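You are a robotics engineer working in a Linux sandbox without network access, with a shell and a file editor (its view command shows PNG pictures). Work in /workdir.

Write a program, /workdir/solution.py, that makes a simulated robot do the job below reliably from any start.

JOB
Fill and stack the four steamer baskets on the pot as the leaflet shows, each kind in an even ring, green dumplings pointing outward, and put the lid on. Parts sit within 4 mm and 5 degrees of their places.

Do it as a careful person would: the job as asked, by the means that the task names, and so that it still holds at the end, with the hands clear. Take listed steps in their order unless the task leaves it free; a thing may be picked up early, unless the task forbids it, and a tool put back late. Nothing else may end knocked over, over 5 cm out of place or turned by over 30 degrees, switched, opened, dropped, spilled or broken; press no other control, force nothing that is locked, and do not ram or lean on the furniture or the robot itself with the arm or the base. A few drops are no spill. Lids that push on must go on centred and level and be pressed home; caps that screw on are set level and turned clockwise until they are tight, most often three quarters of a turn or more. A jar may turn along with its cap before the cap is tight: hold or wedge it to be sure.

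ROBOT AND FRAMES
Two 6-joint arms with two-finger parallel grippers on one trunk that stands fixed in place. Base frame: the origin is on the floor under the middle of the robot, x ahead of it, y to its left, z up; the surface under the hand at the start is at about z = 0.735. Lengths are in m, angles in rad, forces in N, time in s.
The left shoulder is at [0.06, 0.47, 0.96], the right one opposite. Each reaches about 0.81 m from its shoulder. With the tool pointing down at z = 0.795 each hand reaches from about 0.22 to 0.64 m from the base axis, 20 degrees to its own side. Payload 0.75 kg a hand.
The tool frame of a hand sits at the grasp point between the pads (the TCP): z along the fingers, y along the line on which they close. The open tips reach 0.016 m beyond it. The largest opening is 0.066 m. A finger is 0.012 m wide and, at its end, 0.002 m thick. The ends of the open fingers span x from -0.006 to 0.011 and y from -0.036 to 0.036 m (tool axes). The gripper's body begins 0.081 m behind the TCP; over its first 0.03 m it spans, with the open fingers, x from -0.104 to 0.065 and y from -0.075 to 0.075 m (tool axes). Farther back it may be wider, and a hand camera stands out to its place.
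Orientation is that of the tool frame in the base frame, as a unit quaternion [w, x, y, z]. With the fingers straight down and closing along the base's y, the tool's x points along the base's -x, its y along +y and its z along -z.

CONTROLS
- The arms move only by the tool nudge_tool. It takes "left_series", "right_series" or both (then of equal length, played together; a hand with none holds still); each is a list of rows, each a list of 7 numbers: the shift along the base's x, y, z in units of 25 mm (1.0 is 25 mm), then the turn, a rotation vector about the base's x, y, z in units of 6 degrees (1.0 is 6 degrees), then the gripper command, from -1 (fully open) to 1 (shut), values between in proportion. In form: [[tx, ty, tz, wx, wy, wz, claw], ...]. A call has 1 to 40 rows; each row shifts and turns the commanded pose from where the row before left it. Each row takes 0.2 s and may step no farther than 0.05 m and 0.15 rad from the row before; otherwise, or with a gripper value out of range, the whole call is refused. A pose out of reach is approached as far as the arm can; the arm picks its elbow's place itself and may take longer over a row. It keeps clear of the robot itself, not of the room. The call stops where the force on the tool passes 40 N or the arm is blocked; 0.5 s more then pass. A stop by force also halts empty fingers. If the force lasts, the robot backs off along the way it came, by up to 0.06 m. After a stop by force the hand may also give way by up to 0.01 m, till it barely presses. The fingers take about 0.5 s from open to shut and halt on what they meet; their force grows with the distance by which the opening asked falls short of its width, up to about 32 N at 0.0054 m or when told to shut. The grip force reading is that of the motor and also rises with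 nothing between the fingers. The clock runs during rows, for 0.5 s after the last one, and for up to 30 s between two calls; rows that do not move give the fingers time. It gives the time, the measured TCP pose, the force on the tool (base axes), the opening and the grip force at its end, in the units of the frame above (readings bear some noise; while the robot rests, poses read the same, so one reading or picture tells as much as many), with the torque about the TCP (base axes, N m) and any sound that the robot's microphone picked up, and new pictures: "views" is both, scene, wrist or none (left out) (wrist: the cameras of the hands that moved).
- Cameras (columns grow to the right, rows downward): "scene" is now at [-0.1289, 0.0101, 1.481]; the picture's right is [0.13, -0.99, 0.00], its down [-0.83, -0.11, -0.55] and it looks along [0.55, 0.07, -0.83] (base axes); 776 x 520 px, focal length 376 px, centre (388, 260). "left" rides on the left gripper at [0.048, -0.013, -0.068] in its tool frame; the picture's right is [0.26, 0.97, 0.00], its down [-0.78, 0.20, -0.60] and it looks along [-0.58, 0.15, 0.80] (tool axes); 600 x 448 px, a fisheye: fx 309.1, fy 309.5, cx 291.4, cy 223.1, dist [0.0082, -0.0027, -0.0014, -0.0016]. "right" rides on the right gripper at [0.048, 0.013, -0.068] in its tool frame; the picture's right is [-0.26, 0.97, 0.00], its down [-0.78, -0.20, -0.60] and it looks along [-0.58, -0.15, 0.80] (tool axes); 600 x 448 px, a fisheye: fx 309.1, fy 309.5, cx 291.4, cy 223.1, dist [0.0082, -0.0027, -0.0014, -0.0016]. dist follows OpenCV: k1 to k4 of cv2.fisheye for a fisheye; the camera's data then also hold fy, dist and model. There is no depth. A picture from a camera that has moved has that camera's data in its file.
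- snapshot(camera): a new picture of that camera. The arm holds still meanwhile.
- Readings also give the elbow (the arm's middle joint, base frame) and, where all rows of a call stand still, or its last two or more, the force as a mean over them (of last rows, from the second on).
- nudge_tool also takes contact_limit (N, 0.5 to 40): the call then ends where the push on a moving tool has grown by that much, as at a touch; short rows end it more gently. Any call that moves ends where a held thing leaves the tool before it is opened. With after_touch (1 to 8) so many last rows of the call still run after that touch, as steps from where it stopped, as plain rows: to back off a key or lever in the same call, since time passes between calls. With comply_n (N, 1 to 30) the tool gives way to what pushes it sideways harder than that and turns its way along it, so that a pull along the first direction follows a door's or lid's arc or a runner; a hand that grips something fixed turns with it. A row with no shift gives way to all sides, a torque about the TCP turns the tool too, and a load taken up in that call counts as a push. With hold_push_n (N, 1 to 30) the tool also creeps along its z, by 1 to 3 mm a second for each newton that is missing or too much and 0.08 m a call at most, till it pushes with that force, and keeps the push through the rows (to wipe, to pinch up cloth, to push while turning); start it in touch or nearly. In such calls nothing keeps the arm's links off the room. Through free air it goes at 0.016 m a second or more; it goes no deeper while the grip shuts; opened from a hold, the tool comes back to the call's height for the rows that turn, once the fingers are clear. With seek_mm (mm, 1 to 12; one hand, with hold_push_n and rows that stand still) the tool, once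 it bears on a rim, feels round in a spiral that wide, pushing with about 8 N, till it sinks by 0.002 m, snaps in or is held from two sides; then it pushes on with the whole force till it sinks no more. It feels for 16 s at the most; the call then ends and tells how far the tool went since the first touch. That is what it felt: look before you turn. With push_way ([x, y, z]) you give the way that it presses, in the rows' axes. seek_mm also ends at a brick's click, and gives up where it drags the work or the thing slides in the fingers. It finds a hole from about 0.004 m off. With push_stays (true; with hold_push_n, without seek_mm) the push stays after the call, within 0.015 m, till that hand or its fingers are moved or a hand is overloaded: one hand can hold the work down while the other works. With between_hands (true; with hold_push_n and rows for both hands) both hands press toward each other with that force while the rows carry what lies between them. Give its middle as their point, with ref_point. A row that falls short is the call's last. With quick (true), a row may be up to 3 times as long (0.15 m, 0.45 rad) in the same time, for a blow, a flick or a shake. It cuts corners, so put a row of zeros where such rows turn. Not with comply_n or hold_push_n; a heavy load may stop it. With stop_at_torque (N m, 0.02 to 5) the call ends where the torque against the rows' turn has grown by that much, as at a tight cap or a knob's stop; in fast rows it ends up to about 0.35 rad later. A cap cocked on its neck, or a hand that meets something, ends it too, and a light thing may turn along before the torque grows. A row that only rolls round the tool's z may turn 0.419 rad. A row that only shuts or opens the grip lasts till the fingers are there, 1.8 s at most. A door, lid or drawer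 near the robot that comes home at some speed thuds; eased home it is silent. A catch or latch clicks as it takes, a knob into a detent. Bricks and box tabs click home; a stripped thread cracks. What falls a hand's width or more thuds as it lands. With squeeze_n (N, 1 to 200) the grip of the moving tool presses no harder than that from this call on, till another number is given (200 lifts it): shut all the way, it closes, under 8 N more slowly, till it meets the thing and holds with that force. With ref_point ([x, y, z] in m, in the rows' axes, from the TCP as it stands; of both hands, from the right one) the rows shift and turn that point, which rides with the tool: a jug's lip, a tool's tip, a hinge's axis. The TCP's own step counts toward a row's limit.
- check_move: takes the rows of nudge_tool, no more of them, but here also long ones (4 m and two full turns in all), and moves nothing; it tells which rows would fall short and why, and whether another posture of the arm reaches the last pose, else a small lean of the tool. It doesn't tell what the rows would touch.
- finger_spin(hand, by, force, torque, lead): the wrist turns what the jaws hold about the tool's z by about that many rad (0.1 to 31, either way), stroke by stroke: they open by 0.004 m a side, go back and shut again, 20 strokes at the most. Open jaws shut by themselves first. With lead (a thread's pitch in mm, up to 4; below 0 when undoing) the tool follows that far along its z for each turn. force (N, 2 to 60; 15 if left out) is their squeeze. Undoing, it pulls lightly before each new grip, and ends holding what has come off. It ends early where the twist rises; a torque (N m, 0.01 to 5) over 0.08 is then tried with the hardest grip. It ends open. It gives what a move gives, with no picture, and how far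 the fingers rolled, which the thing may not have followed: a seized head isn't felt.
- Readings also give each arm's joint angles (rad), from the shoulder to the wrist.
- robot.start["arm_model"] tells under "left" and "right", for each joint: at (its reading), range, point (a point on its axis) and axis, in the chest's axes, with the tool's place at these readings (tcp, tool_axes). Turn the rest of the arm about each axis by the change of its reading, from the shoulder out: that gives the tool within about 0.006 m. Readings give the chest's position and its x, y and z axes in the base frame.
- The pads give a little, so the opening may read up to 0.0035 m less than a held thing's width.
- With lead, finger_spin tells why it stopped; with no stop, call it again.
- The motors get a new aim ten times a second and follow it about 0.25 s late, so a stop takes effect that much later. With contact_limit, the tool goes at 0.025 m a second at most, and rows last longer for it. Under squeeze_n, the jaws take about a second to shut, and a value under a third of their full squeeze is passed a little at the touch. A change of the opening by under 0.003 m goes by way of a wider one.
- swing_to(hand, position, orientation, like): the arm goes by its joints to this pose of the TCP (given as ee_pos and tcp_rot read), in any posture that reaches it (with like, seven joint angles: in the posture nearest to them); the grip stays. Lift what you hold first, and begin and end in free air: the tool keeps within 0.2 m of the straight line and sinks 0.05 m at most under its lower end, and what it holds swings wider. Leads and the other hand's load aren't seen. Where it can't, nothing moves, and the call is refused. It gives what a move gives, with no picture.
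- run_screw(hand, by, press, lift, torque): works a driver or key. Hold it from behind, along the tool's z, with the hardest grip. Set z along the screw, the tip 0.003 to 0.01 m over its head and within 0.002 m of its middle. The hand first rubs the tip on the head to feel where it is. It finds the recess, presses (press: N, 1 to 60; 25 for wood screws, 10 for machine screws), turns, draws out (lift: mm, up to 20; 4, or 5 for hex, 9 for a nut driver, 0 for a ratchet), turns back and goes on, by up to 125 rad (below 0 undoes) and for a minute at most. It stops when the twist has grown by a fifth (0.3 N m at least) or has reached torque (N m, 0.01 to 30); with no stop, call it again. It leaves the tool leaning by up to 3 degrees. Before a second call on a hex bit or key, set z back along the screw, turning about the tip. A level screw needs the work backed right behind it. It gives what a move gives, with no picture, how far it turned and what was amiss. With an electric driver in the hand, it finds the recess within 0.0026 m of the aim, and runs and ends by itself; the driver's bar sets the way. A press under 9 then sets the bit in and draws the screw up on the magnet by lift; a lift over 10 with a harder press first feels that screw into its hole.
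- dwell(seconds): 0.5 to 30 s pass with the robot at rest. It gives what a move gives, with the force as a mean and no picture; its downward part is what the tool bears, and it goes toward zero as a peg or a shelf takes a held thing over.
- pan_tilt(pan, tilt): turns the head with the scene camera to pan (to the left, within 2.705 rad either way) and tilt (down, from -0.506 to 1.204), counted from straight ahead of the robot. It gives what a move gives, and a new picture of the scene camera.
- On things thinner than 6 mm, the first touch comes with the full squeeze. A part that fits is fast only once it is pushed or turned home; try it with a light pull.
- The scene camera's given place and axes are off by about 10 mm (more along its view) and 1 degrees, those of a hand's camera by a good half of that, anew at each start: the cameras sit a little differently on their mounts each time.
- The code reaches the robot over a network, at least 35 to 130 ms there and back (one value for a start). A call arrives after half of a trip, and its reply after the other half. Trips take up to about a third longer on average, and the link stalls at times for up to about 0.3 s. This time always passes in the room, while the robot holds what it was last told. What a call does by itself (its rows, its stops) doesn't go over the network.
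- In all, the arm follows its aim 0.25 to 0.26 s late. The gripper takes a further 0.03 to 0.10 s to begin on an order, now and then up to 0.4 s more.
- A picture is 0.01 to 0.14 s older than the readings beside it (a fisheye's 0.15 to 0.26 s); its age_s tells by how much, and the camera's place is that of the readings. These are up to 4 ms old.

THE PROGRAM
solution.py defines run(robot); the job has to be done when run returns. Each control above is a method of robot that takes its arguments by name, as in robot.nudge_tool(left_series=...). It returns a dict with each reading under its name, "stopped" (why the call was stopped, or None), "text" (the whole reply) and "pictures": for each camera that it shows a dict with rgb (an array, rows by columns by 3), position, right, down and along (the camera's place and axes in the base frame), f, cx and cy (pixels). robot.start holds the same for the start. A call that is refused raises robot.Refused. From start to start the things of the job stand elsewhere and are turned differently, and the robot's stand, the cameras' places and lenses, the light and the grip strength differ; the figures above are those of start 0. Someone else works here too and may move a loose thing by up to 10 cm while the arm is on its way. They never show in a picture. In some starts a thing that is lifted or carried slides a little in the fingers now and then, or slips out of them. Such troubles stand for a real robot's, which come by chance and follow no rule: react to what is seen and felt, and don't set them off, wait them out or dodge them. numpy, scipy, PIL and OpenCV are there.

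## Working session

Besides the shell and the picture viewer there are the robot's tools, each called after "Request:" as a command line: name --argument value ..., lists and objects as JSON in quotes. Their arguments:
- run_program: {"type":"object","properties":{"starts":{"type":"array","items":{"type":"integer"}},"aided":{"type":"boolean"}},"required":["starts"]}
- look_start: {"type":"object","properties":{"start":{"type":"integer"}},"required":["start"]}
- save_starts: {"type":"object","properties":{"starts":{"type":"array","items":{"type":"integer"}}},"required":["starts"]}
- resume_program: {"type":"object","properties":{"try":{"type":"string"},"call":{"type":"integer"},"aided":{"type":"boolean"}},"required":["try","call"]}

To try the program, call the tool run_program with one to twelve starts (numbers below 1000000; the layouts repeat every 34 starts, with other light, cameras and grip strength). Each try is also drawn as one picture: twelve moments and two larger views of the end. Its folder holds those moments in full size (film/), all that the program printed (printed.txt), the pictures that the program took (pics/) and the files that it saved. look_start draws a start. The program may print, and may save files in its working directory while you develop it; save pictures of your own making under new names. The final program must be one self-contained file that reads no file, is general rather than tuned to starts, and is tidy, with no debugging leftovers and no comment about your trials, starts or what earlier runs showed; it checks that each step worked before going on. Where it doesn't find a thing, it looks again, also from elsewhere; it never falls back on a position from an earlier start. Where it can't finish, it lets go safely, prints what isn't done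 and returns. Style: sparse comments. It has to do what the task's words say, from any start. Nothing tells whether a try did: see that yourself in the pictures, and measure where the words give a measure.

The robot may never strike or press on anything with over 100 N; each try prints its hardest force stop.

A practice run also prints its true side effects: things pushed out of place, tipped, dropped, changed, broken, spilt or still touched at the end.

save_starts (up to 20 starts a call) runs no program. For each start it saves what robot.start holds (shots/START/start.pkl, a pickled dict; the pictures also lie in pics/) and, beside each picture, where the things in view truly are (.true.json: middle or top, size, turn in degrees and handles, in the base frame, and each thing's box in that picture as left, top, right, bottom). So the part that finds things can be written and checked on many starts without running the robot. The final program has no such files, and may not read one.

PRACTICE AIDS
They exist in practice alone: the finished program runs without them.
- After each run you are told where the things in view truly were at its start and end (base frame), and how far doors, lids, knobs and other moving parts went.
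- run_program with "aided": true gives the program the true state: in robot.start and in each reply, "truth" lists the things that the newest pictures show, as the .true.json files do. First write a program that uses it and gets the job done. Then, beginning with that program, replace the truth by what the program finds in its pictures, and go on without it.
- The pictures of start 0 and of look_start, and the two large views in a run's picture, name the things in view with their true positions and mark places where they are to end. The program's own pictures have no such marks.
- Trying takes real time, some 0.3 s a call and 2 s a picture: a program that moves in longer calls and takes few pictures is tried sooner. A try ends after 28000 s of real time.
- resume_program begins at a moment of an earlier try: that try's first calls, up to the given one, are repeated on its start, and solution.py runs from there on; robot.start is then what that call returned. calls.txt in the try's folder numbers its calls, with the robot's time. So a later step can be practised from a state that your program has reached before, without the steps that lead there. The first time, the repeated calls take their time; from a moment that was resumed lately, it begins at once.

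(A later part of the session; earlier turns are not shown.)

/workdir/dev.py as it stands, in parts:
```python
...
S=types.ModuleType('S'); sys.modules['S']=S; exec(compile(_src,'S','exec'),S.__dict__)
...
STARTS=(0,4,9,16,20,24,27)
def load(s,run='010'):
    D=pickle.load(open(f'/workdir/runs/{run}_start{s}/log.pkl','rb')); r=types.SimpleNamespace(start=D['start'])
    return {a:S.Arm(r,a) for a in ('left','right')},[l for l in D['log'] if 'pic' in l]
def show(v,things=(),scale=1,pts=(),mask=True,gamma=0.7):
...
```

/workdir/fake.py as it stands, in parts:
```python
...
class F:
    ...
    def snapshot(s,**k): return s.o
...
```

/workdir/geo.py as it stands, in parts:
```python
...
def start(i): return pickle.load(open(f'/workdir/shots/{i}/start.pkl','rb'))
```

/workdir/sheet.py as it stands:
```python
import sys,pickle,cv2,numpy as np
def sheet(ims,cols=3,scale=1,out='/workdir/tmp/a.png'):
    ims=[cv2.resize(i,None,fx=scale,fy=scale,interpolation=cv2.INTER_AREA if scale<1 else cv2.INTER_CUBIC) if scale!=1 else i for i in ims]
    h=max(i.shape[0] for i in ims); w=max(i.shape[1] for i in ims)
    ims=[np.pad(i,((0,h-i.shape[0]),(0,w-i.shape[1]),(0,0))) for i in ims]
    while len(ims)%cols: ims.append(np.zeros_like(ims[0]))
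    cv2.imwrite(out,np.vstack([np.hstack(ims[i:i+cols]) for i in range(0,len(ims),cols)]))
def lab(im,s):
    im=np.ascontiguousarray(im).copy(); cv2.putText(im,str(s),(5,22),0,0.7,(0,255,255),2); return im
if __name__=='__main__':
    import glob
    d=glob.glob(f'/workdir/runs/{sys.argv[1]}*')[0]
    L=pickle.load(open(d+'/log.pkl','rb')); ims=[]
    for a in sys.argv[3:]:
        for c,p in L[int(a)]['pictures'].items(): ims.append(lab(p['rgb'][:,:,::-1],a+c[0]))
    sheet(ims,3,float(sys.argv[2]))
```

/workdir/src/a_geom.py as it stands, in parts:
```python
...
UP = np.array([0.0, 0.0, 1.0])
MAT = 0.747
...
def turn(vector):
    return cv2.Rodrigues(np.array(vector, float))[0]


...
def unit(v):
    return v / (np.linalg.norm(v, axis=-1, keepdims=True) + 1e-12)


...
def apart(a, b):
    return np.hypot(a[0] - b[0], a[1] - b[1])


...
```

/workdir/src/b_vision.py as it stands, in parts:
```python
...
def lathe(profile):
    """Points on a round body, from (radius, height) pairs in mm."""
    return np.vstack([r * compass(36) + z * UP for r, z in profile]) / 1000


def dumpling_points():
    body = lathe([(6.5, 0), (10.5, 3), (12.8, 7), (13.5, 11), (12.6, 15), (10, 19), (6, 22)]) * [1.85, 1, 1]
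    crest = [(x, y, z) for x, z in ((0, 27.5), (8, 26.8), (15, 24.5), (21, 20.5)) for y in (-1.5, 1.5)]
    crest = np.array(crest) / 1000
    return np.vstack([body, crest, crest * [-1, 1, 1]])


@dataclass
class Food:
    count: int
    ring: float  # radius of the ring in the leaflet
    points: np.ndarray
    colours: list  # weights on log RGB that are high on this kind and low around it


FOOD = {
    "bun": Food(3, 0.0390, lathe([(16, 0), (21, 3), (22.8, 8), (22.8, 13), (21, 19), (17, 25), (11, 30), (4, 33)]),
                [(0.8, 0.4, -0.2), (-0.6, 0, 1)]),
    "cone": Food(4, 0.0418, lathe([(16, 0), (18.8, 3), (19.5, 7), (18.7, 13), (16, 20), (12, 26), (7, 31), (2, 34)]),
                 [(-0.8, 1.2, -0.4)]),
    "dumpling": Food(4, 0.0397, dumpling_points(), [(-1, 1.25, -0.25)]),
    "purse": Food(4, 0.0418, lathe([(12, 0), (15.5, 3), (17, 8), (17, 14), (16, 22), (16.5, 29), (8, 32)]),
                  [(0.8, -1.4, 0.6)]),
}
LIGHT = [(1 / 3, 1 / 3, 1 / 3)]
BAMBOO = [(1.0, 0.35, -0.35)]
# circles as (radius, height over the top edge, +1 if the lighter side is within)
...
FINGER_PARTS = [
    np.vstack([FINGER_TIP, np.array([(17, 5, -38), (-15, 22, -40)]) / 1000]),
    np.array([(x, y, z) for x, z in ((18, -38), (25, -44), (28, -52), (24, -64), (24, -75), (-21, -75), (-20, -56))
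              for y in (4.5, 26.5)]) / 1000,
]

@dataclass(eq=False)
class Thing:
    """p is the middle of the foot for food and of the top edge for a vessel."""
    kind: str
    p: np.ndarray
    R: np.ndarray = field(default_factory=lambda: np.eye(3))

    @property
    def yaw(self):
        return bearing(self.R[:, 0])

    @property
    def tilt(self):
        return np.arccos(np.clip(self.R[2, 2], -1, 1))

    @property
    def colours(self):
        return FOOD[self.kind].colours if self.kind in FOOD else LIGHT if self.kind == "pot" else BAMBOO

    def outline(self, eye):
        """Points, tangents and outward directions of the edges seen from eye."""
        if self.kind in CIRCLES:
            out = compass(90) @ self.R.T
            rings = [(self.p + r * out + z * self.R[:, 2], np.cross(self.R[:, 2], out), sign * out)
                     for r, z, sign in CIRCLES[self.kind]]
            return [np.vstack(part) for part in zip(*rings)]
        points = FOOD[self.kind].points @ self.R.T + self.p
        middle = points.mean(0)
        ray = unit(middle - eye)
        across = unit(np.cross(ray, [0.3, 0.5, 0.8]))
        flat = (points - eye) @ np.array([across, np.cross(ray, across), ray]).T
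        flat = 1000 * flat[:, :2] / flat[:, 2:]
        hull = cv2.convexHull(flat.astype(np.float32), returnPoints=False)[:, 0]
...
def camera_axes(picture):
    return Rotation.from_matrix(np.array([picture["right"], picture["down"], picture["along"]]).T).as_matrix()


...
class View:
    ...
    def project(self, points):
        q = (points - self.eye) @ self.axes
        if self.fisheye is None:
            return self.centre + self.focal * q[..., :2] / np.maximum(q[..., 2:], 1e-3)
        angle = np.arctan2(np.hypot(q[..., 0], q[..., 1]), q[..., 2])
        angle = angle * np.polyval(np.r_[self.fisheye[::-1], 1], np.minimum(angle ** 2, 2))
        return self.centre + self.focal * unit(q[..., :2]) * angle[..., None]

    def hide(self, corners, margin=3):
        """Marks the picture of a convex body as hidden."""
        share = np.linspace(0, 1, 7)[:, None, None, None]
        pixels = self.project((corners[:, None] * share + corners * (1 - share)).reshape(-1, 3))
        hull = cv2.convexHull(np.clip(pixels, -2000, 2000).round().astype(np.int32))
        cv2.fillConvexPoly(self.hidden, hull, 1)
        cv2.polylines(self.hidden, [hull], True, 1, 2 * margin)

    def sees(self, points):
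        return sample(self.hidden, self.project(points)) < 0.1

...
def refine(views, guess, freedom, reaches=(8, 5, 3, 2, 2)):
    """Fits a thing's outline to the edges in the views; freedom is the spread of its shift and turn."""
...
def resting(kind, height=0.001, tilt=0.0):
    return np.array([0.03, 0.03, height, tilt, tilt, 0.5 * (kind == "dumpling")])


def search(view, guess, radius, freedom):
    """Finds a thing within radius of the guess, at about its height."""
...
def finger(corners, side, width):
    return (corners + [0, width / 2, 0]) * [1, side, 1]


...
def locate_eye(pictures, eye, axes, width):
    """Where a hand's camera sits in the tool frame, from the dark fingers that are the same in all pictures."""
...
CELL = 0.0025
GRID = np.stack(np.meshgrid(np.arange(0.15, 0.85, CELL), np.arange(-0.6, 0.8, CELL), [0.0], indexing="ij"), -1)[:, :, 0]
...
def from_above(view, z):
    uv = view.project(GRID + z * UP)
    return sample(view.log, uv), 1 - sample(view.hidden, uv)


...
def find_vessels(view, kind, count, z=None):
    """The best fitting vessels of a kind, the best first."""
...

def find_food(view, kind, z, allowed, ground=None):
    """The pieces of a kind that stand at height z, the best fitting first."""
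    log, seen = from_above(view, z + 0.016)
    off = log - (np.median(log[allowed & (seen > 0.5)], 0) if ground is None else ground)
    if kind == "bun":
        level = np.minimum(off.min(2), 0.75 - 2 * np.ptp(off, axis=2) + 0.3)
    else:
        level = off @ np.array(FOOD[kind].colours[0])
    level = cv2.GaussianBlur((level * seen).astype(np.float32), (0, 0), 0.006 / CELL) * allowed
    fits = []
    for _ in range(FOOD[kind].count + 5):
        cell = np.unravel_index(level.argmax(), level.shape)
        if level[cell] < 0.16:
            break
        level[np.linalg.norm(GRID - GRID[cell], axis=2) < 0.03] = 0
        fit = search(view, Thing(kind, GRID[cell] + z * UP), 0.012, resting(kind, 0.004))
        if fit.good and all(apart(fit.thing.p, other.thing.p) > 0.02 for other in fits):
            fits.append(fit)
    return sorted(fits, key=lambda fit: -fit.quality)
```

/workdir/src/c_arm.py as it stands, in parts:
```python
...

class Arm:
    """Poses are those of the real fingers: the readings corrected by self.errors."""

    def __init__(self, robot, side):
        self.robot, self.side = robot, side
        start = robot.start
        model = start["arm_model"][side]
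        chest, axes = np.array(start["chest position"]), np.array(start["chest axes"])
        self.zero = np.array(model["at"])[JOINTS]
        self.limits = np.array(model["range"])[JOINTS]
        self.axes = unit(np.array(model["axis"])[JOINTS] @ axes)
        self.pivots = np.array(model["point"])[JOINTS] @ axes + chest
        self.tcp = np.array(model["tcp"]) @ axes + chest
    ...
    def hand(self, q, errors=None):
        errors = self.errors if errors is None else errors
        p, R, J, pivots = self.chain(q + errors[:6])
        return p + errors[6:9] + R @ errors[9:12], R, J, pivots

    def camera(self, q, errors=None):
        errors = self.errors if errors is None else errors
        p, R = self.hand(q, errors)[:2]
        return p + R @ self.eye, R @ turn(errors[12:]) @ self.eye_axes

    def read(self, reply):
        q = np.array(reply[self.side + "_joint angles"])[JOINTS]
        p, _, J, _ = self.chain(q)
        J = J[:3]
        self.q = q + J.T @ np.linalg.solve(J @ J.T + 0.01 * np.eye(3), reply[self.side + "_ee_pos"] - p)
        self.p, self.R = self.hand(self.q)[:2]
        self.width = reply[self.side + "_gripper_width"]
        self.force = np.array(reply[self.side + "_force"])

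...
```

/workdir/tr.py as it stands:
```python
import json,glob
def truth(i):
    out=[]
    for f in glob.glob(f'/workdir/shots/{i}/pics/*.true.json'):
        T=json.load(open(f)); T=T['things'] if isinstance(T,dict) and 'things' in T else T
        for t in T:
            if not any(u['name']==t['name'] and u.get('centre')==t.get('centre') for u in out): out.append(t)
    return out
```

View /workdir/tmp/a.png

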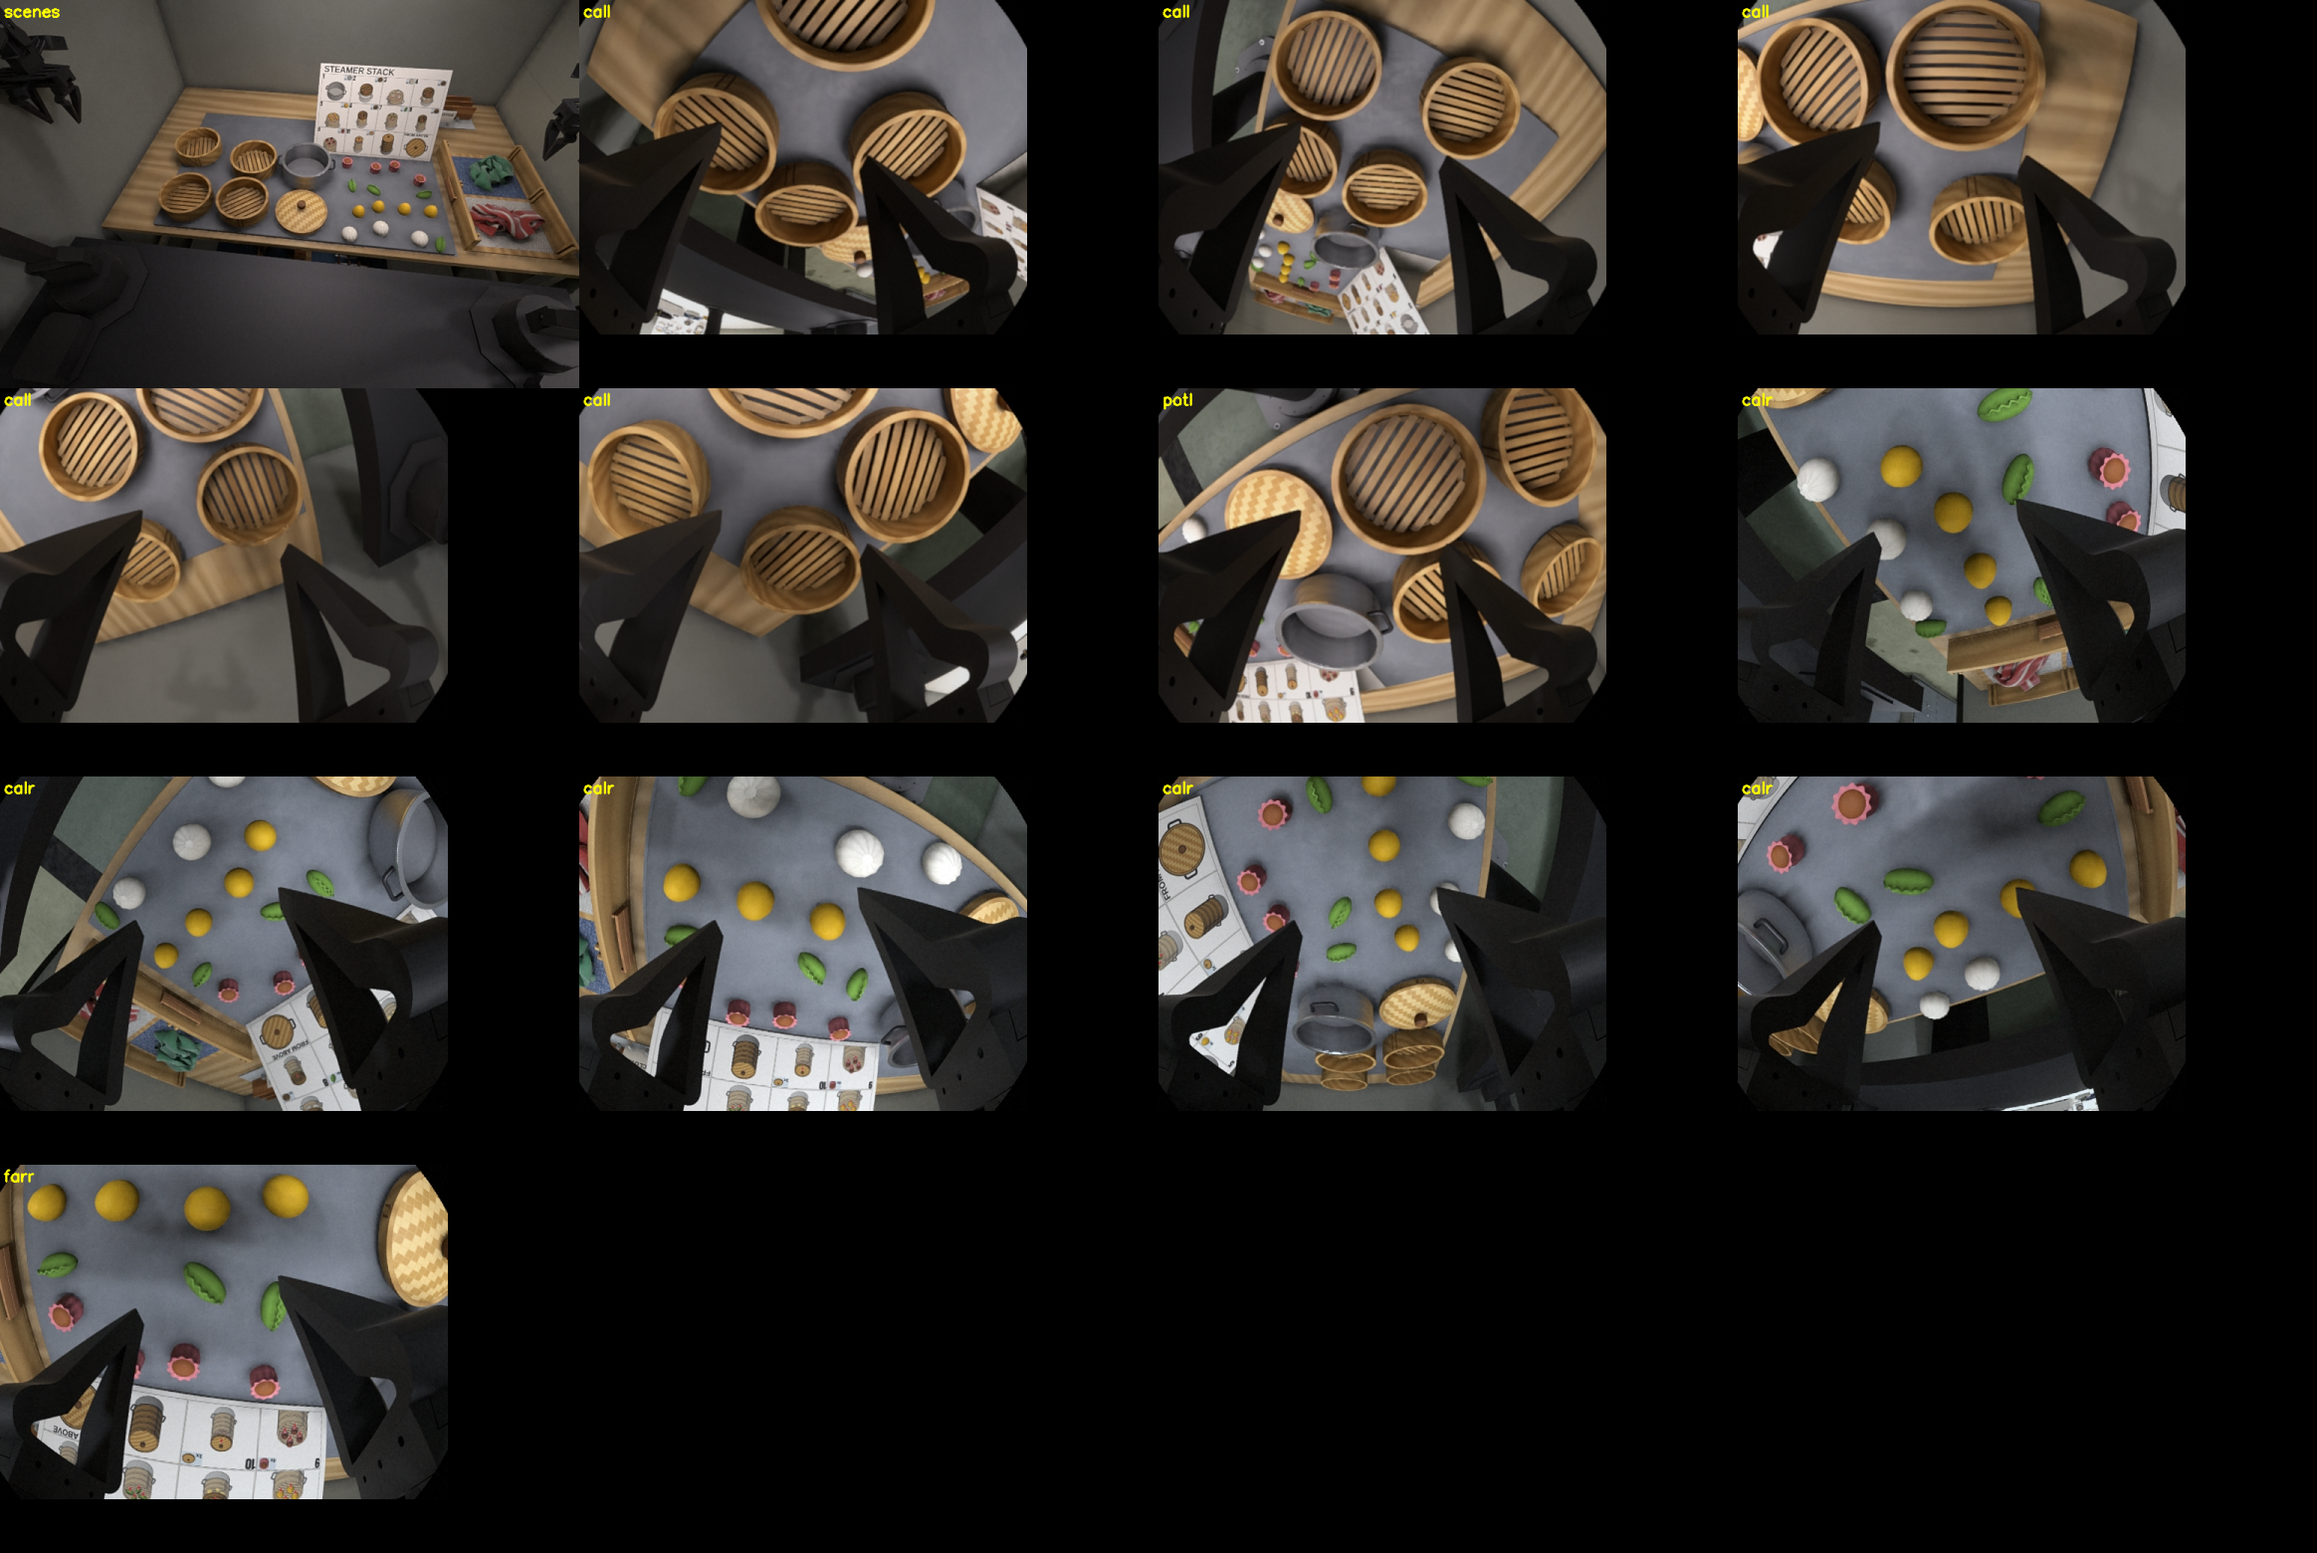

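```bash
cd /workdir; cat > s2.py <<'E'
from dev import *
from geo import start
from tr import truth
import collections
C=collections.defaultdict(list)
for s in range(34):
    st=start(s); v=View(st['pictures']['scene']); 
    T=json=None
    import json
    T=json.load(open(glob.glob(f'shots/{s}/pics/*scene*.true.json')[0])); T=T['things'] if isinstance(T,dict) else T
    if s==0: print(T[2])
    F=[t for t in T if 'steamer' not in t['name']]
    if len(F)<5: continue
    bk=[k for k in F[0] if 'box' in k][0]
    B=np.array([t[bk] for t in F]); l,t_,r,b=B[:,0].min(),B[:,1].min(),B[:,2].max(),B[:,3].max()
    g=np.median(v.log[int(t_):int(b),int(l):int(r)].reshape(-1,3),0)
    for t in T:
        l,t_,r,b=t[bk]; cx,cy=int((l+r)/2),int((t_+b)/2)
        c=np.median(v.log[cy-2:cy+3,cx-2:cx+3].reshape(-1,3),0)-g
        if c.mean()>-0.7: C[t['name']].append(c)
for k,c in C.items():
    c=np.array(c); x=np.c_[c.mean(1),c[:,0]-c[:,1],c[:,1]-c[:,2]]
    print(k,len(c),np.percentile(x,[15,50,85],axis=0).T.round(2).tolist())
E
python3 s2.py
```

```text
{'name': 'frozen white bun', 'centre': [0.31, -0.122, 0.763], 'size': [0.046, 0.046, 0.033], 'yaw': -3.0, 'tilt': 0, 'foot_top_z': [0.747, 0.78], 'box': [459, 275, 481, 296]}Traceback (most recent call last):
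  File "/workdir/s2.py", line 15, in <module>
    B=np.array([t[bk] for t in F]); l,t_,r,b=B[:,0].min(),B[:,1].min(),B[:,2].max(),B[:,3].max()
                ~^^^^
KeyError: 'box'
```

```bash
cd /workdir; sed -i "s/    F=\[t for t in T if 'steamer' not in t\['name'\]\]/    T=[t for t in T if 'box' in t]; F=[t for t in T if 'steamer' not in t['name']]/" s2.py; python3 s2.py
```

```text
{'name': 'frozen white bun', 'centre': [0.31, -0.122, 0.763], 'size': [0.046, 0.046, 0.033], 'yaw': -3.0, 'tilt': 0, 'foot_top_z': [0.747, 0.78], 'box': [459, 275, 481, 296]}
steamer pot 30 [[-0.04, 0.04, 0.07], [-0.0, 0.01, 0.01], [-0.04, -0.03, -0.01]]
bamboo steamer basket 132 [[-0.23, -0.13, -0.01], [0.23, 0.26, 0.28], [0.38, 0.41, 0.44]]
frozen white bun 102 [[0.44, 0.52, 0.58], [0.03, 0.04, 0.05], [0.04, 0.06, 0.07]]
frozen yellow corn cone 135 [[-0.24, -0.16, -0.12], [0.23, 0.25, 0.26], [1.21, 1.24, 1.27]]
frozen green dumpling 135 [[-0.29, -0.16, -0.09], [-0.26, -0.25, -0.24], [0.68, 0.7, 0.72]]
frozen pink rice purse 1 [[-0.07, -0.07, -0.07], [0.47, 0.47, 0.47], [0.26, 0.26, 0.26]]
```

```bash
cd /workdir; python3 - <<'E'
s=open('src/b_vision.py').read()
a=s.index('@dataclass\nclass Food'); b=s.index('LIGHT = ')
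s=s[:a]+'''@dataclass
class Food:
    count: int
    ring: float  # radius of the ring in the leaflet
    points: np.ndarray
    colours: list  # weights on log RGB that are high on this kind and low around it
    signs: list  # weights on lightness, redness, yellowness and 1 that are all positive on this kind


FOOD = {
    "bun": Food(3, 0.0390, lathe([(16, 0), (21, 3), (22.8, 8), (22.8, 13), (21, 19), (17, 25), (11, 30), (4, 33)]),
                [(0.8, 0.4, -0.2), (-0.6, 0, 1)], [(1, 0, 0, -0.05), (0, 0, -2, 0.75), (0, -2, 0, 0.6)]),
    "cone": Food(4, 0.0418, lathe([(16, 0), (18.8, 3), (19.5, 7), (18.7, 13), (16, 20), (12, 26), (7, 31), (2, 34)]),
                 [(-0.8, 1.2, -0.4)], [(0, 0, 1, -0.6), (0, 3, 0, 0)]),
    "dumpling": Food(4, 0.0397, dumpling_points(), [(-1, 1.25, -0.25)], [(0, -2, 0, 0), (0, 0, 1, -0.15)]),
    "purse": Food(4, 0.0418, lathe([(12, 0), (15.5, 3), (17, 8), (17, 14), (16, 22), (16.5, 29), (8, 32)]),
                  [(0.8, -1.4, 0.6)], [(0, 1, -0.8, 0)]),
}
'''+s[b:]
a=s.index('def find_food')
s=s[:a]+'''def likeness(kind, off):
    """How much colours, counted from that of the mat, look like this kind of food."""
    traits = np.stack([off.mean(-1), off[..., 0] - off[..., 1], off[..., 1] - off[..., 2], np.ones(off.shape[:-1])], -1)
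    return np.clip((traits @ np.array(FOOD[kind].signs).T).min(-1), -0.05, 0.5)


def find_food(view, kind, z, allowed, ground=None):
    """The pieces of a kind that stand at height z, the best fitting first."""
    log, seen = from_above(view, z + 0.016)
    if not (allowed & (seen > 0.5)).any():
        return []
    level = likeness(kind, log - (np.median(log[allowed & (seen > 0.5)], 0) if ground is None else ground))
    level = cv2.GaussianBlur((level * seen).astype(np.float32), (0, 0), 0.006 / CELL) * allowed
    fits = []
    for _ in range(FOOD[kind].count + 5):
        cell = np.unravel_index(level.argmax(), level.shape)
        if level[cell] < 0.14:
            break
        near = np.linalg.norm(GRID - GRID[cell], axis=2) < 0.03
        middle = np.average(GRID[near], 0, np.maximum(level[near] - 0.7 * level[cell], 0))
        level[near] = 0
        fit = search(view, Thing(kind, middle + z * UP), 0.012, resting(kind, 0.01))
        if fit.good and all(apart(fit.thing.p, other.thing.p) > 0.02 for other in fits):
            fits.append(fit)
    return sorted(fits, key=lambda fit: -fit.quality)


'''
open('src/b_vision.py','w').write(s)
s=open('src/c_arm.py').read()
s=s.replace('''    def read(self, reply):''','''    def view(self, picture, q, width):
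        view = View(picture, self.camera(q))
        p, R = self.hand(q)[:2]
        for side in (-1, 1):
            for part in FINGER_PARTS:
                view.hide(p + finger(part, side, width) @ R.T)
        return view

    def read(self, reply):''')
open('src/c_arm.py','w').write(s)
E
cat > t1.py <<'E'
from dev import *
# offline: food shapes, with camera poses fitted per view to the true places
NAME={'frozen white bun':'bun','frozen yellow corn cone':'cone','frozen green dumpling':'dumpling','frozen pink rice purse':'purse'}
A,P=load(0); arm=A['right']; pics=[l for l in P if l['side']=='right']
arm.eye,arm.eye_axes,_=locate_eye([l['pic'] for l in pics],arm.eye,arm.eye_axes,0.066)
al=(GRID[...,0]>0.27)&(GRID[...,0]<0.66)&(GRID[...,1]>-0.45)&(GRID[...,1]<-0.03)
ims=[]
for l in pics:
    v=arm.view(l['pic'],l['q'],l['width']); T=[]
    for k in FOOD:
        f=find_food(v,k,MAT,al); print(k,[round(float(x.quality),2) for x in f],end=' '); T+=[x.thing for x in f]
    print(); ims.append(show(v,T,1.3,mask=False))
sheet(ims[:4],2)
E
python3 t1.py
```

```text
bun [0.98, 0.94, 0.84, 0.72] cone [0.98, 0.98, 0.91, 0.84] dumpling [1.0, 1.0, 0.98, 0.89] purse [0.86, 0.83] 
bun [1.0, 1.0, 0.95, 0.67] cone [1.0, 1.0, 1.0, 1.0] dumpling [1.0, 0.98, 0.98, 0.95] purse [0.95, 0.92] 
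bun [0.92, 0.91] cone [1.0, 1.0, 0.98] dumpling [1.0, 0.97, 0.95, 0.92] purse [0.95, 0.94, 0.88] 
bun [0.91] cone [1.0, 1.0, 1.0, 1.0] dumpling [1.0, 1.0, 1.0, 1.0] purse [1.0, 0.97, 0.84] 
bun [0.83, 0.81] cone [1.0, 1.0, 0.92, 0.88] dumpling [0.97, 0.97, 0.88] purse [0.91, 0.72] 
bun [] cone [1.0, 1.0, 1.0, 0.91] dumpling [0.95, 0.95, 0.92] purse [0.92, 0.89, 0.88] 
```

View /workdir/tmp/a.png

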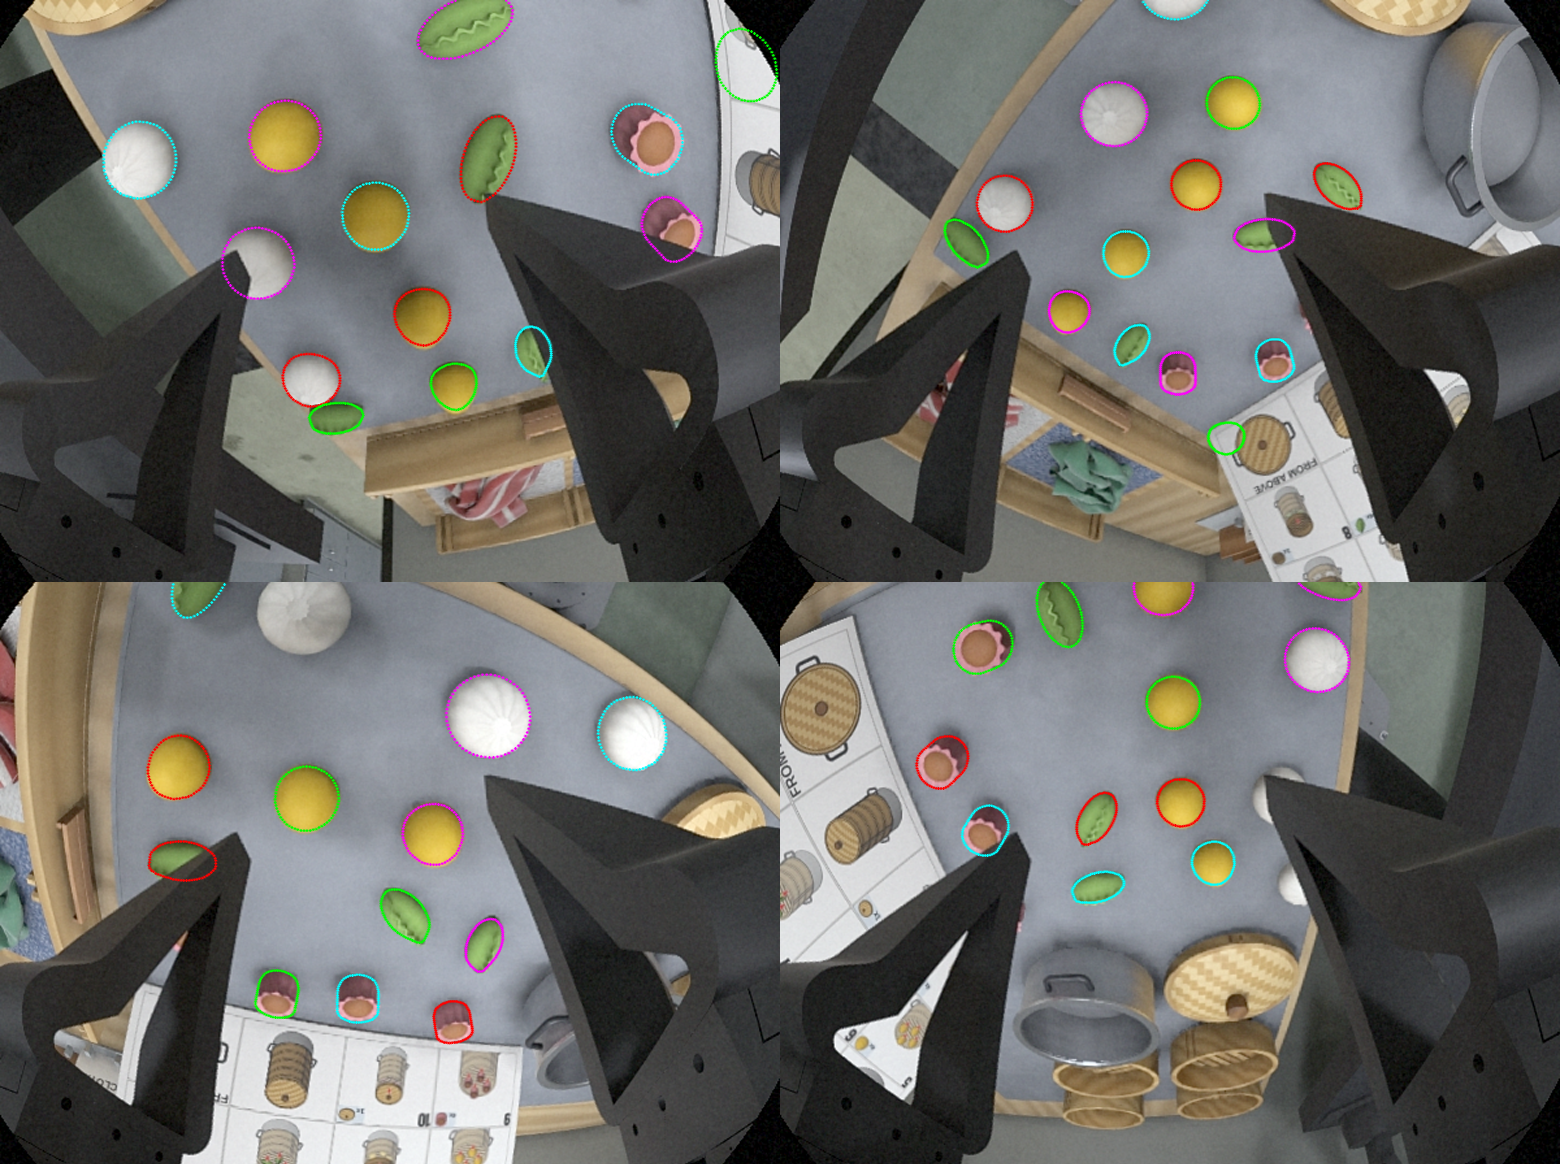

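```bash
cd /workdir; python3 - <<'E'
s=open('src/c_arm.py').read()
s=s.replace('''    """Poses are those of the real fingers: the readings corrected by self.errors."""
''','''    """Poses are those of the real fingers: the readings corrected by self.errors."""

    DOUBT = np.array([0.015, 0.015, 0.015, 0.05, 0.05, 0.05] + [0.005] * 3 + [0.0015] * 3 + [0.008] * 3)
''')
s=s.replace('''    def view(self, picture, q, width):
        view = View(picture, self.camera(q))
        p, R = self.hand(q)[:2]
        for side in (-1, 1):
            for part in FINGER_PARTS:
                view.hide(p + finger(part, side, width) @ R.T)
        return view
''','''    def shoot(self):
        return Shot(self, self.robot.snapshot(camera=self.side)["pictures"][self.side], self.q, self.width)

    def view(self, shot=None):
        shot = shot or self.shoot()
        view = View(shot.picture, self.camera(shot.q))
        p, R = self.hand(shot.q)[:2]
        for side in (-1, 1):
            for part in FINGER_PARTS:
                view.hide(p + finger(part, side, shot.width) @ R.T)
        return view
''')
s=s.replace('''class Arm:
''','''@dataclass(eq=False)
class Shot:
    source: object
    picture: dict
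    q: np.ndarray = None
    width: float = 0.0


class Head:
    """The scene camera; self.errors corrects its given place and axes."""

    DOUBT = np.array([0.012] * 3 + [0.02] * 3)

    def __init__(self, robot):
        self.robot = robot
        self.errors = np.zeros(6)

    def shoot(self):
        picture = self.robot.snapshot(camera="scene")["pictures"]["scene"]
        return Shot(self, picture, (np.array(picture["position"]), camera_axes(picture)))

    def camera(self, given, errors=None):
        errors = self.errors if errors is None else errors
        return given[0] + errors[:3], turn(errors[3:]) @ given[1]

    def view(self, shot=None):
        shot = shot or self.shoot()
        return View(shot.picture, self.camera(shot.q))


class Arm:
''')
open('src/c_arm.py','w').write(s)
E
cat > src/d_calibrate.py <<'E'
# ---------------------------------------------------------------- calibration

def pair_up(marks, found):
    """Pairs things found with the marks, allowing for one shift common to all."""
    pairs = [(i, thing, (thing.p - mark.p)[:2]) for i, mark in enumerate(marks) for thing in found
             if thing.kind == mark.kind and apart(thing.p, mark.p) < 0.08]
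    groups = [[pair for pair in pairs if apart(pair[2], shift) < 0.022] for _, _, shift in pairs]
    best = max(groups, key=lambda group: len(group) - 10 * np.linalg.norm(group[0][2]), default=[])
    return [(i, thing) for i, thing, _ in best]


def sighting(view, guess):
    """A thing's place in the camera's axes with the root of its weight, or None."""
    fit = refine([view], guess, resting(guess.kind, 0.02, 0.03 * (guess.kind == "basket")), (5, 3, 2, 2))
    if fit.quality < 0.7 or fit.seen < 0.5:
        return None
    point = (fit.thing.p - view.eye) @ view.axes
    depth = point * (0.004 if guess.kind == "basket" else 0.025)
    spread = view.axes.T @ fit.spread[:3, :3] @ view.axes + np.outer(depth, depth) + point @ point * 1e-6 * np.eye(3)
    return point, np.linalg.inv(np.linalg.cholesky(spread))


def adjust(sources, marks, sightings):
    """Fits the errors of the sources and the places of the marks to the sightings; returns each one's misfit."""
    ends = np.cumsum([len(source.errors) for source in sources])
    doubt = np.concatenate([source.DOUBT for source in sources])
    level = np.array([MAT + HEIGHT.get(mark.kind, 0) for mark in marks])
    give = np.array([0.0004 if mark.tilt < 0.05 else 0.02 for mark in marks])
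    before = np.array([mark.p for mark in marks])
    shots = {shot for shot, *_ in sightings}

    def misfits(x):
        errors = dict(zip(sources, np.split(x, ends)))
        poses = {shot: shot.source.camera(shot.q, errors[shot.source]) for shot in shots}
        places = x[ends[-1]:].reshape(-1, 3)
        return np.array([root @ ((places[i] - poses[shot][0]) @ poses[shot][1] - point)
                         for shot, i, point, root in sightings])

    def residuals(x, weights):
        places = x[ends[-1]:].reshape(-1, 3)
        return np.r_[(misfits(x) * weights[:, None]).ravel(), x[:ends[-1]] / doubt,
                     (places[:, 2] - level) / give, (places - before).ravel() / 0.1]

    x = np.concatenate([source.errors for source in sources] + [before.ravel()])
    for scale in (100, 20, 6, 3):
        weights = 1 / np.sqrt(1 + (misfits(x) ** 2).sum(1) / scale ** 2)
        x = least_squares(residuals, x, args=(weights,), method="lm", max_nfev=3 * (len(x) + 1)).x
    for source, errors in zip(sources, np.split(x, ends)):
        source.errors = errors
    for mark, place in zip(marks, x[ends[-1]:].reshape(-1, 3)):
        mark.p = place
    return np.linalg.norm(misfits(x), axis=1)


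def calibrate(shots, marks, detect):
    """Makes all cameras agree about the marks. Returns, by source, how many sightings then fit."""
    sources = list(dict.fromkeys(shot.source for shot in shots))
    views = [shot.source.view(shot) for shot in shots]
    guesses = [pair_up(marks, detect(view)) for view in views]
    for _ in range(3):
        seen = [(shot, i, sighting(view, guess)) for shot, view, pairs in zip(shots, views, guesses)
                for i, guess in pairs]
        sightings = [(shot, i, *found) for shot, i, found in seen if found]
        misfit = adjust(sources, marks, sightings)
        for shot, view in zip(shots, views):
            view.eye, view.axes = shot.source.camera(shot.q)
        guesses = [[(i, mark) for i, mark in enumerate(marks)
                    if isinstance(shot.source, Head) or apart(mark.p, view.eye) < 0.33]
                   for shot, view in zip(shots, views)]
    return {source: sum(shot.source is source and off < 4 for (shot, *_), off in zip(sightings, misfit))
            for source in sources}


E
cat >> dev.py <<'E'
NAME={'frozen white bun':'bun','frozen yellow corn cone':'cone','frozen green dumpling':'dumpling','frozen pink rice purse':'purse','bamboo steamer basket':'basket','steamer pot':'pot'}
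def truths(L):
    out=[]
    for l in L:
        for t in l.get('truth') or []:
            k=NAME.get(t['name'],'lid' if 'lid' in t['name'] else t['name']); c=t.get('centre') or t.get('top')
            p=np.array([c[0],c[1],t['foot_top_z'][0 if k in S.FOOD else 1]])
            if not any(u.kind==k and S.apart(u.p,p)<0.005 for u in out): out.append(S.Thing(k,p,S.turn(np.radians(t.get('yaw',0))*S.UP))); out[-1].raw=t
    return out
def calibrated(s,run='010',verbose=False):
    A,P=load(s,run); H=S.Head(None); pic=P[0]['pic']
    shots=[S.Shot(H,pic,(np.array(pic['position']),S.camera_axes(pic)))]+[S.Shot(A[l['side']],l['pic'],l['q'],l['width']) for l in P[1:]]
    for a,arm in A.items(): arm.eye,arm.eye_axes,_=S.locate_eye([x.picture for x in shots if x.source is arm],arm.eye,arm.eye_axes,0.066)
    v=H.view(shots[0]); G=S.GRID
    al=(G[...,0]>0.25)&(G[...,0]<0.72)&(G[...,1]>-0.45)&(G[...,1]<0.05)
    def detect(v): return S.find_vessels(v,'basket',4)+[f.thing for k in ('cone','dumpling','purse') for f in S.find_food(v,k,S.MAT,al)]
    marks=detect(v); n=S.calibrate([x for x,l in zip(shots,P) if l['tag'] in('scene','cal')],marks,detect)
    if verbose: print(s,len(marks),list(n.values()),end=' ')
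    return A,H,shots,marks,P
E
cat > t2.py <<'E'
from dev import *
for s in STARTS:
    t0=time.time(); A,H,shots,marks,P=calibrated(s,verbose=True); T=truths(P)
    pr=[(m.p,t.p,m.kind) for m in marks for t in T if t.kind==m.kind and apart(t.p,m.p)<0.03]
    a=np.array([p[0] for p in pr]); b=np.array([p[1] for p in pr]); d=a-b
    M=np.vstack([np.c_[np.ones(len(a)),np.zeros(len(a)),-b[:,1]],np.c_[np.zeros(len(a)),np.ones(len(a)),b[:,0]]]); x=np.linalg.lstsq(M,np.r_[d[:,0],d[:,1]],rcond=None)[0]
    r=(np.r_[d[:,0],d[:,1]]-M@x).reshape(2,-1).T
    print('shift',(d.mean(0)*1000).round(1),'res',(np.linalg.norm(r,axis=1)*1000).round(1),'t',round(time.time()-t0,1))
    for k in A: print('   ',np.degrees(A[k].errors[:6]).round(1),(A[k].errors[6:12]*1000).round(1),np.degrees(A[k].errors[12:]).round(2))
E
python3 t2.py
```

```text
0 16 [np.int64(12), np.int64(16), np.int64(45)] shift [-5.5  4.5 -0.1] res [0.7 0.6 0.8 1.2 1.  0.5 0.2 1.1 0.4 0.5 1.8 0.2] t 9.8
    [-0.9  0.1  0.   1.9  2.4  1.7] [ 1.7  2.3  2.2  1.3 -0.4 -0.1] [-0.2  -0.12 -0.04]
    [ 0.  -0.1  0.2  1.6 -0.1 -1.6] [-3.  -0.8  2.9  1.7  0.9 -0.8] [ 0.   -0.22 -0.06]
4 14 [np.int64(12), np.int64(17), np.int64(27)] shift [-1.2  0.6 -0.1] res [0.4 0.5 0.5 0.1 0.7 1.4 1.5 0.6 0.2 1.6] t 9.7
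    [ 0.6  0.4 -0.6 -2.4  1.6 -2. ] [ 0.1 -1.6  1.   1.4 -0.1 -0.2] [ 0.09 -0.22  0.03]
    [ 1.1 -0.5  1.2 -3.2 -2.2 -4.2] [-0.9  2.   2.9  0.5  0.5 -0.3] [ 0.18  0.15 -0.14]
9 17 [np.int64(11), np.int64(11), np.int64(40)] shift [-5.2 -1.2 -1.3] res [ 2.2  2.7  1.7 12.2  2.6  1.2  0.6  0.8  1.   1.9  2.1  1. ] t 9.4
    [-0.6  0.1 -0.3  3.5  1.1  3.2] [ 0.9  2.2  1.1  0.7 -0.2  0. ] [ 0.11  0.09 -0.08]
    [ 0.1  0.   0.2  0.   0.5 -1.1] [-2.2 -2.3  2.5  0.9  0.7 -1. ] [ 0.11  0.01 -0.06]
16 14 [np.int64(12), np.int64(13), np.int64(37)] shift [-2.5 -0.1 -2. ] res [1.3 1.5 1.1 2.8 0.8 0.3 0.4 1.2 1.2 1.4] t 8.8
    [ 0.5  0.1  0.1 -1.5  0.4  1.9] [-1.  -3.1  1.4  1.  -0.5 -0.1] [-0.14 -0.05 -0.03]
    [-0.   0.4 -0.  -1.   0.8 -2.3] [ 0.2  3.5  5.7 -0.4  0.4 -0.1] [ 0.19  0.4  -0.09]
20 17 [np.int64(14), np.int64(14), np.int64(28)] shift [-1.9  7.1 -0. ] res [1.  1.1 0.7 0.7 0.5 1.1 1.9 1.8 2.2 1.6 1.6 0.7] t 9.4
    [ 0.2  0.   0.4 -2.9  0.7 -0.3] [ 1.5  1.2  3.2  0.7  0.4 -0.1] [-0.2   0.24 -0.04]
    [ 0.6 -0.4  0.4  0.5 -1.7 -4.4] [-2.1 -1.1  2.   1.  -0.   0.1] [-0.12  0.26 -0.1 ]
24 16 [np.int64(12), np.int64(13), np.int64(43)] shift [ 8.1  4.7 -0.1] res [0.4 0.2 0.3 1.1 1.3 0.7 1.  0.5 0.3 1.  0.6 0.6] t 8.7
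    [-0.1  0.2 -0.6 -1.1 -1.6  2.3] [-0.5  0.5 -0.4  0.6  0.3 -0.1] [-0.1   0.01 -0.08]
    [-0.2 -0.1 -0.   2.5 -3.1  3. ] [-1.3 -0.3  3.2  1.6  0.6 -0.4] [-0.11 -0.09  0.07]
27 16 [np.int64(16), np.int64(13), np.int64(40)] shift [-4.5 -0.6 -0.1] res [0.5 0.  0.3 0.4 0.3 2.2 0.6 1.  0.6 0.5 0.6 1.6] t 8.8
    [-1.  -0.2  0.5  4.1  0.3  0.1] [-0.9  4.4  2.7  0.3 -0.1 -0.3] [-0.01  0.27 -0.  ]
    [-0.7  0.8 -0.   3.   0.1 -0.4] [-2.2 -3.7  8.5 -0.1  0.9 -1.4] [ 0.1   0.35 -0.07]
```

```bash
cd /workdir; cat > v2.py <<'E'
from dev import *
ims=[]
for s in (0,4,20,27):
    A,H,shots,marks,P=calibrated(s); pickle.dump(({k:(a.errors,a.eye,a.eye_axes) for k,a in A.items()},[(m.kind,m.p,m.R) for m in marks]),open(f'tmp/cal{s}.pkl','wb'))
    T=truths(P); d=np.mean([m.p-t.p for m in marks for t in T if t.kind==m.kind!='basket' and apart(t.p,m.p)<0.03],0)
    marks+=[Thing('bun',t.p+d) for t in T if t.kind=='bun']
    V=[x.source.view(x) for x in shots if x.source is A['right']]
    for k in FOOD:
        c=[(np.linalg.norm(m.p-v.eye)+0.0*abs(unit(m.p-v.eye)[2]),abs(unit(m.p-v.eye)[2]),v,m) for v in V for m in marks if m.kind==k and v.sees(m.outline(v.eye)[0]).all()]
        c=[x for x in c if x[0]<0.33]
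        for key in (lambda x:x[1],lambda x:x[0]):
            _,_,v,m=min(c,key=key); m=refine([v],m,resting(k)).thing
            im=show(v,[m],4,mask=False); u=(v.project(m.p+0.015*UP)*4).astype(int); im=np.pad(im,((130,130),(130,130),(0,0)))
            ims.append(im[u[1]:u[1]+260,u[0]:u[0]+260])
sheet(ims,8,0.9)
E
python3 v2.py
```

```text
(no output)
```

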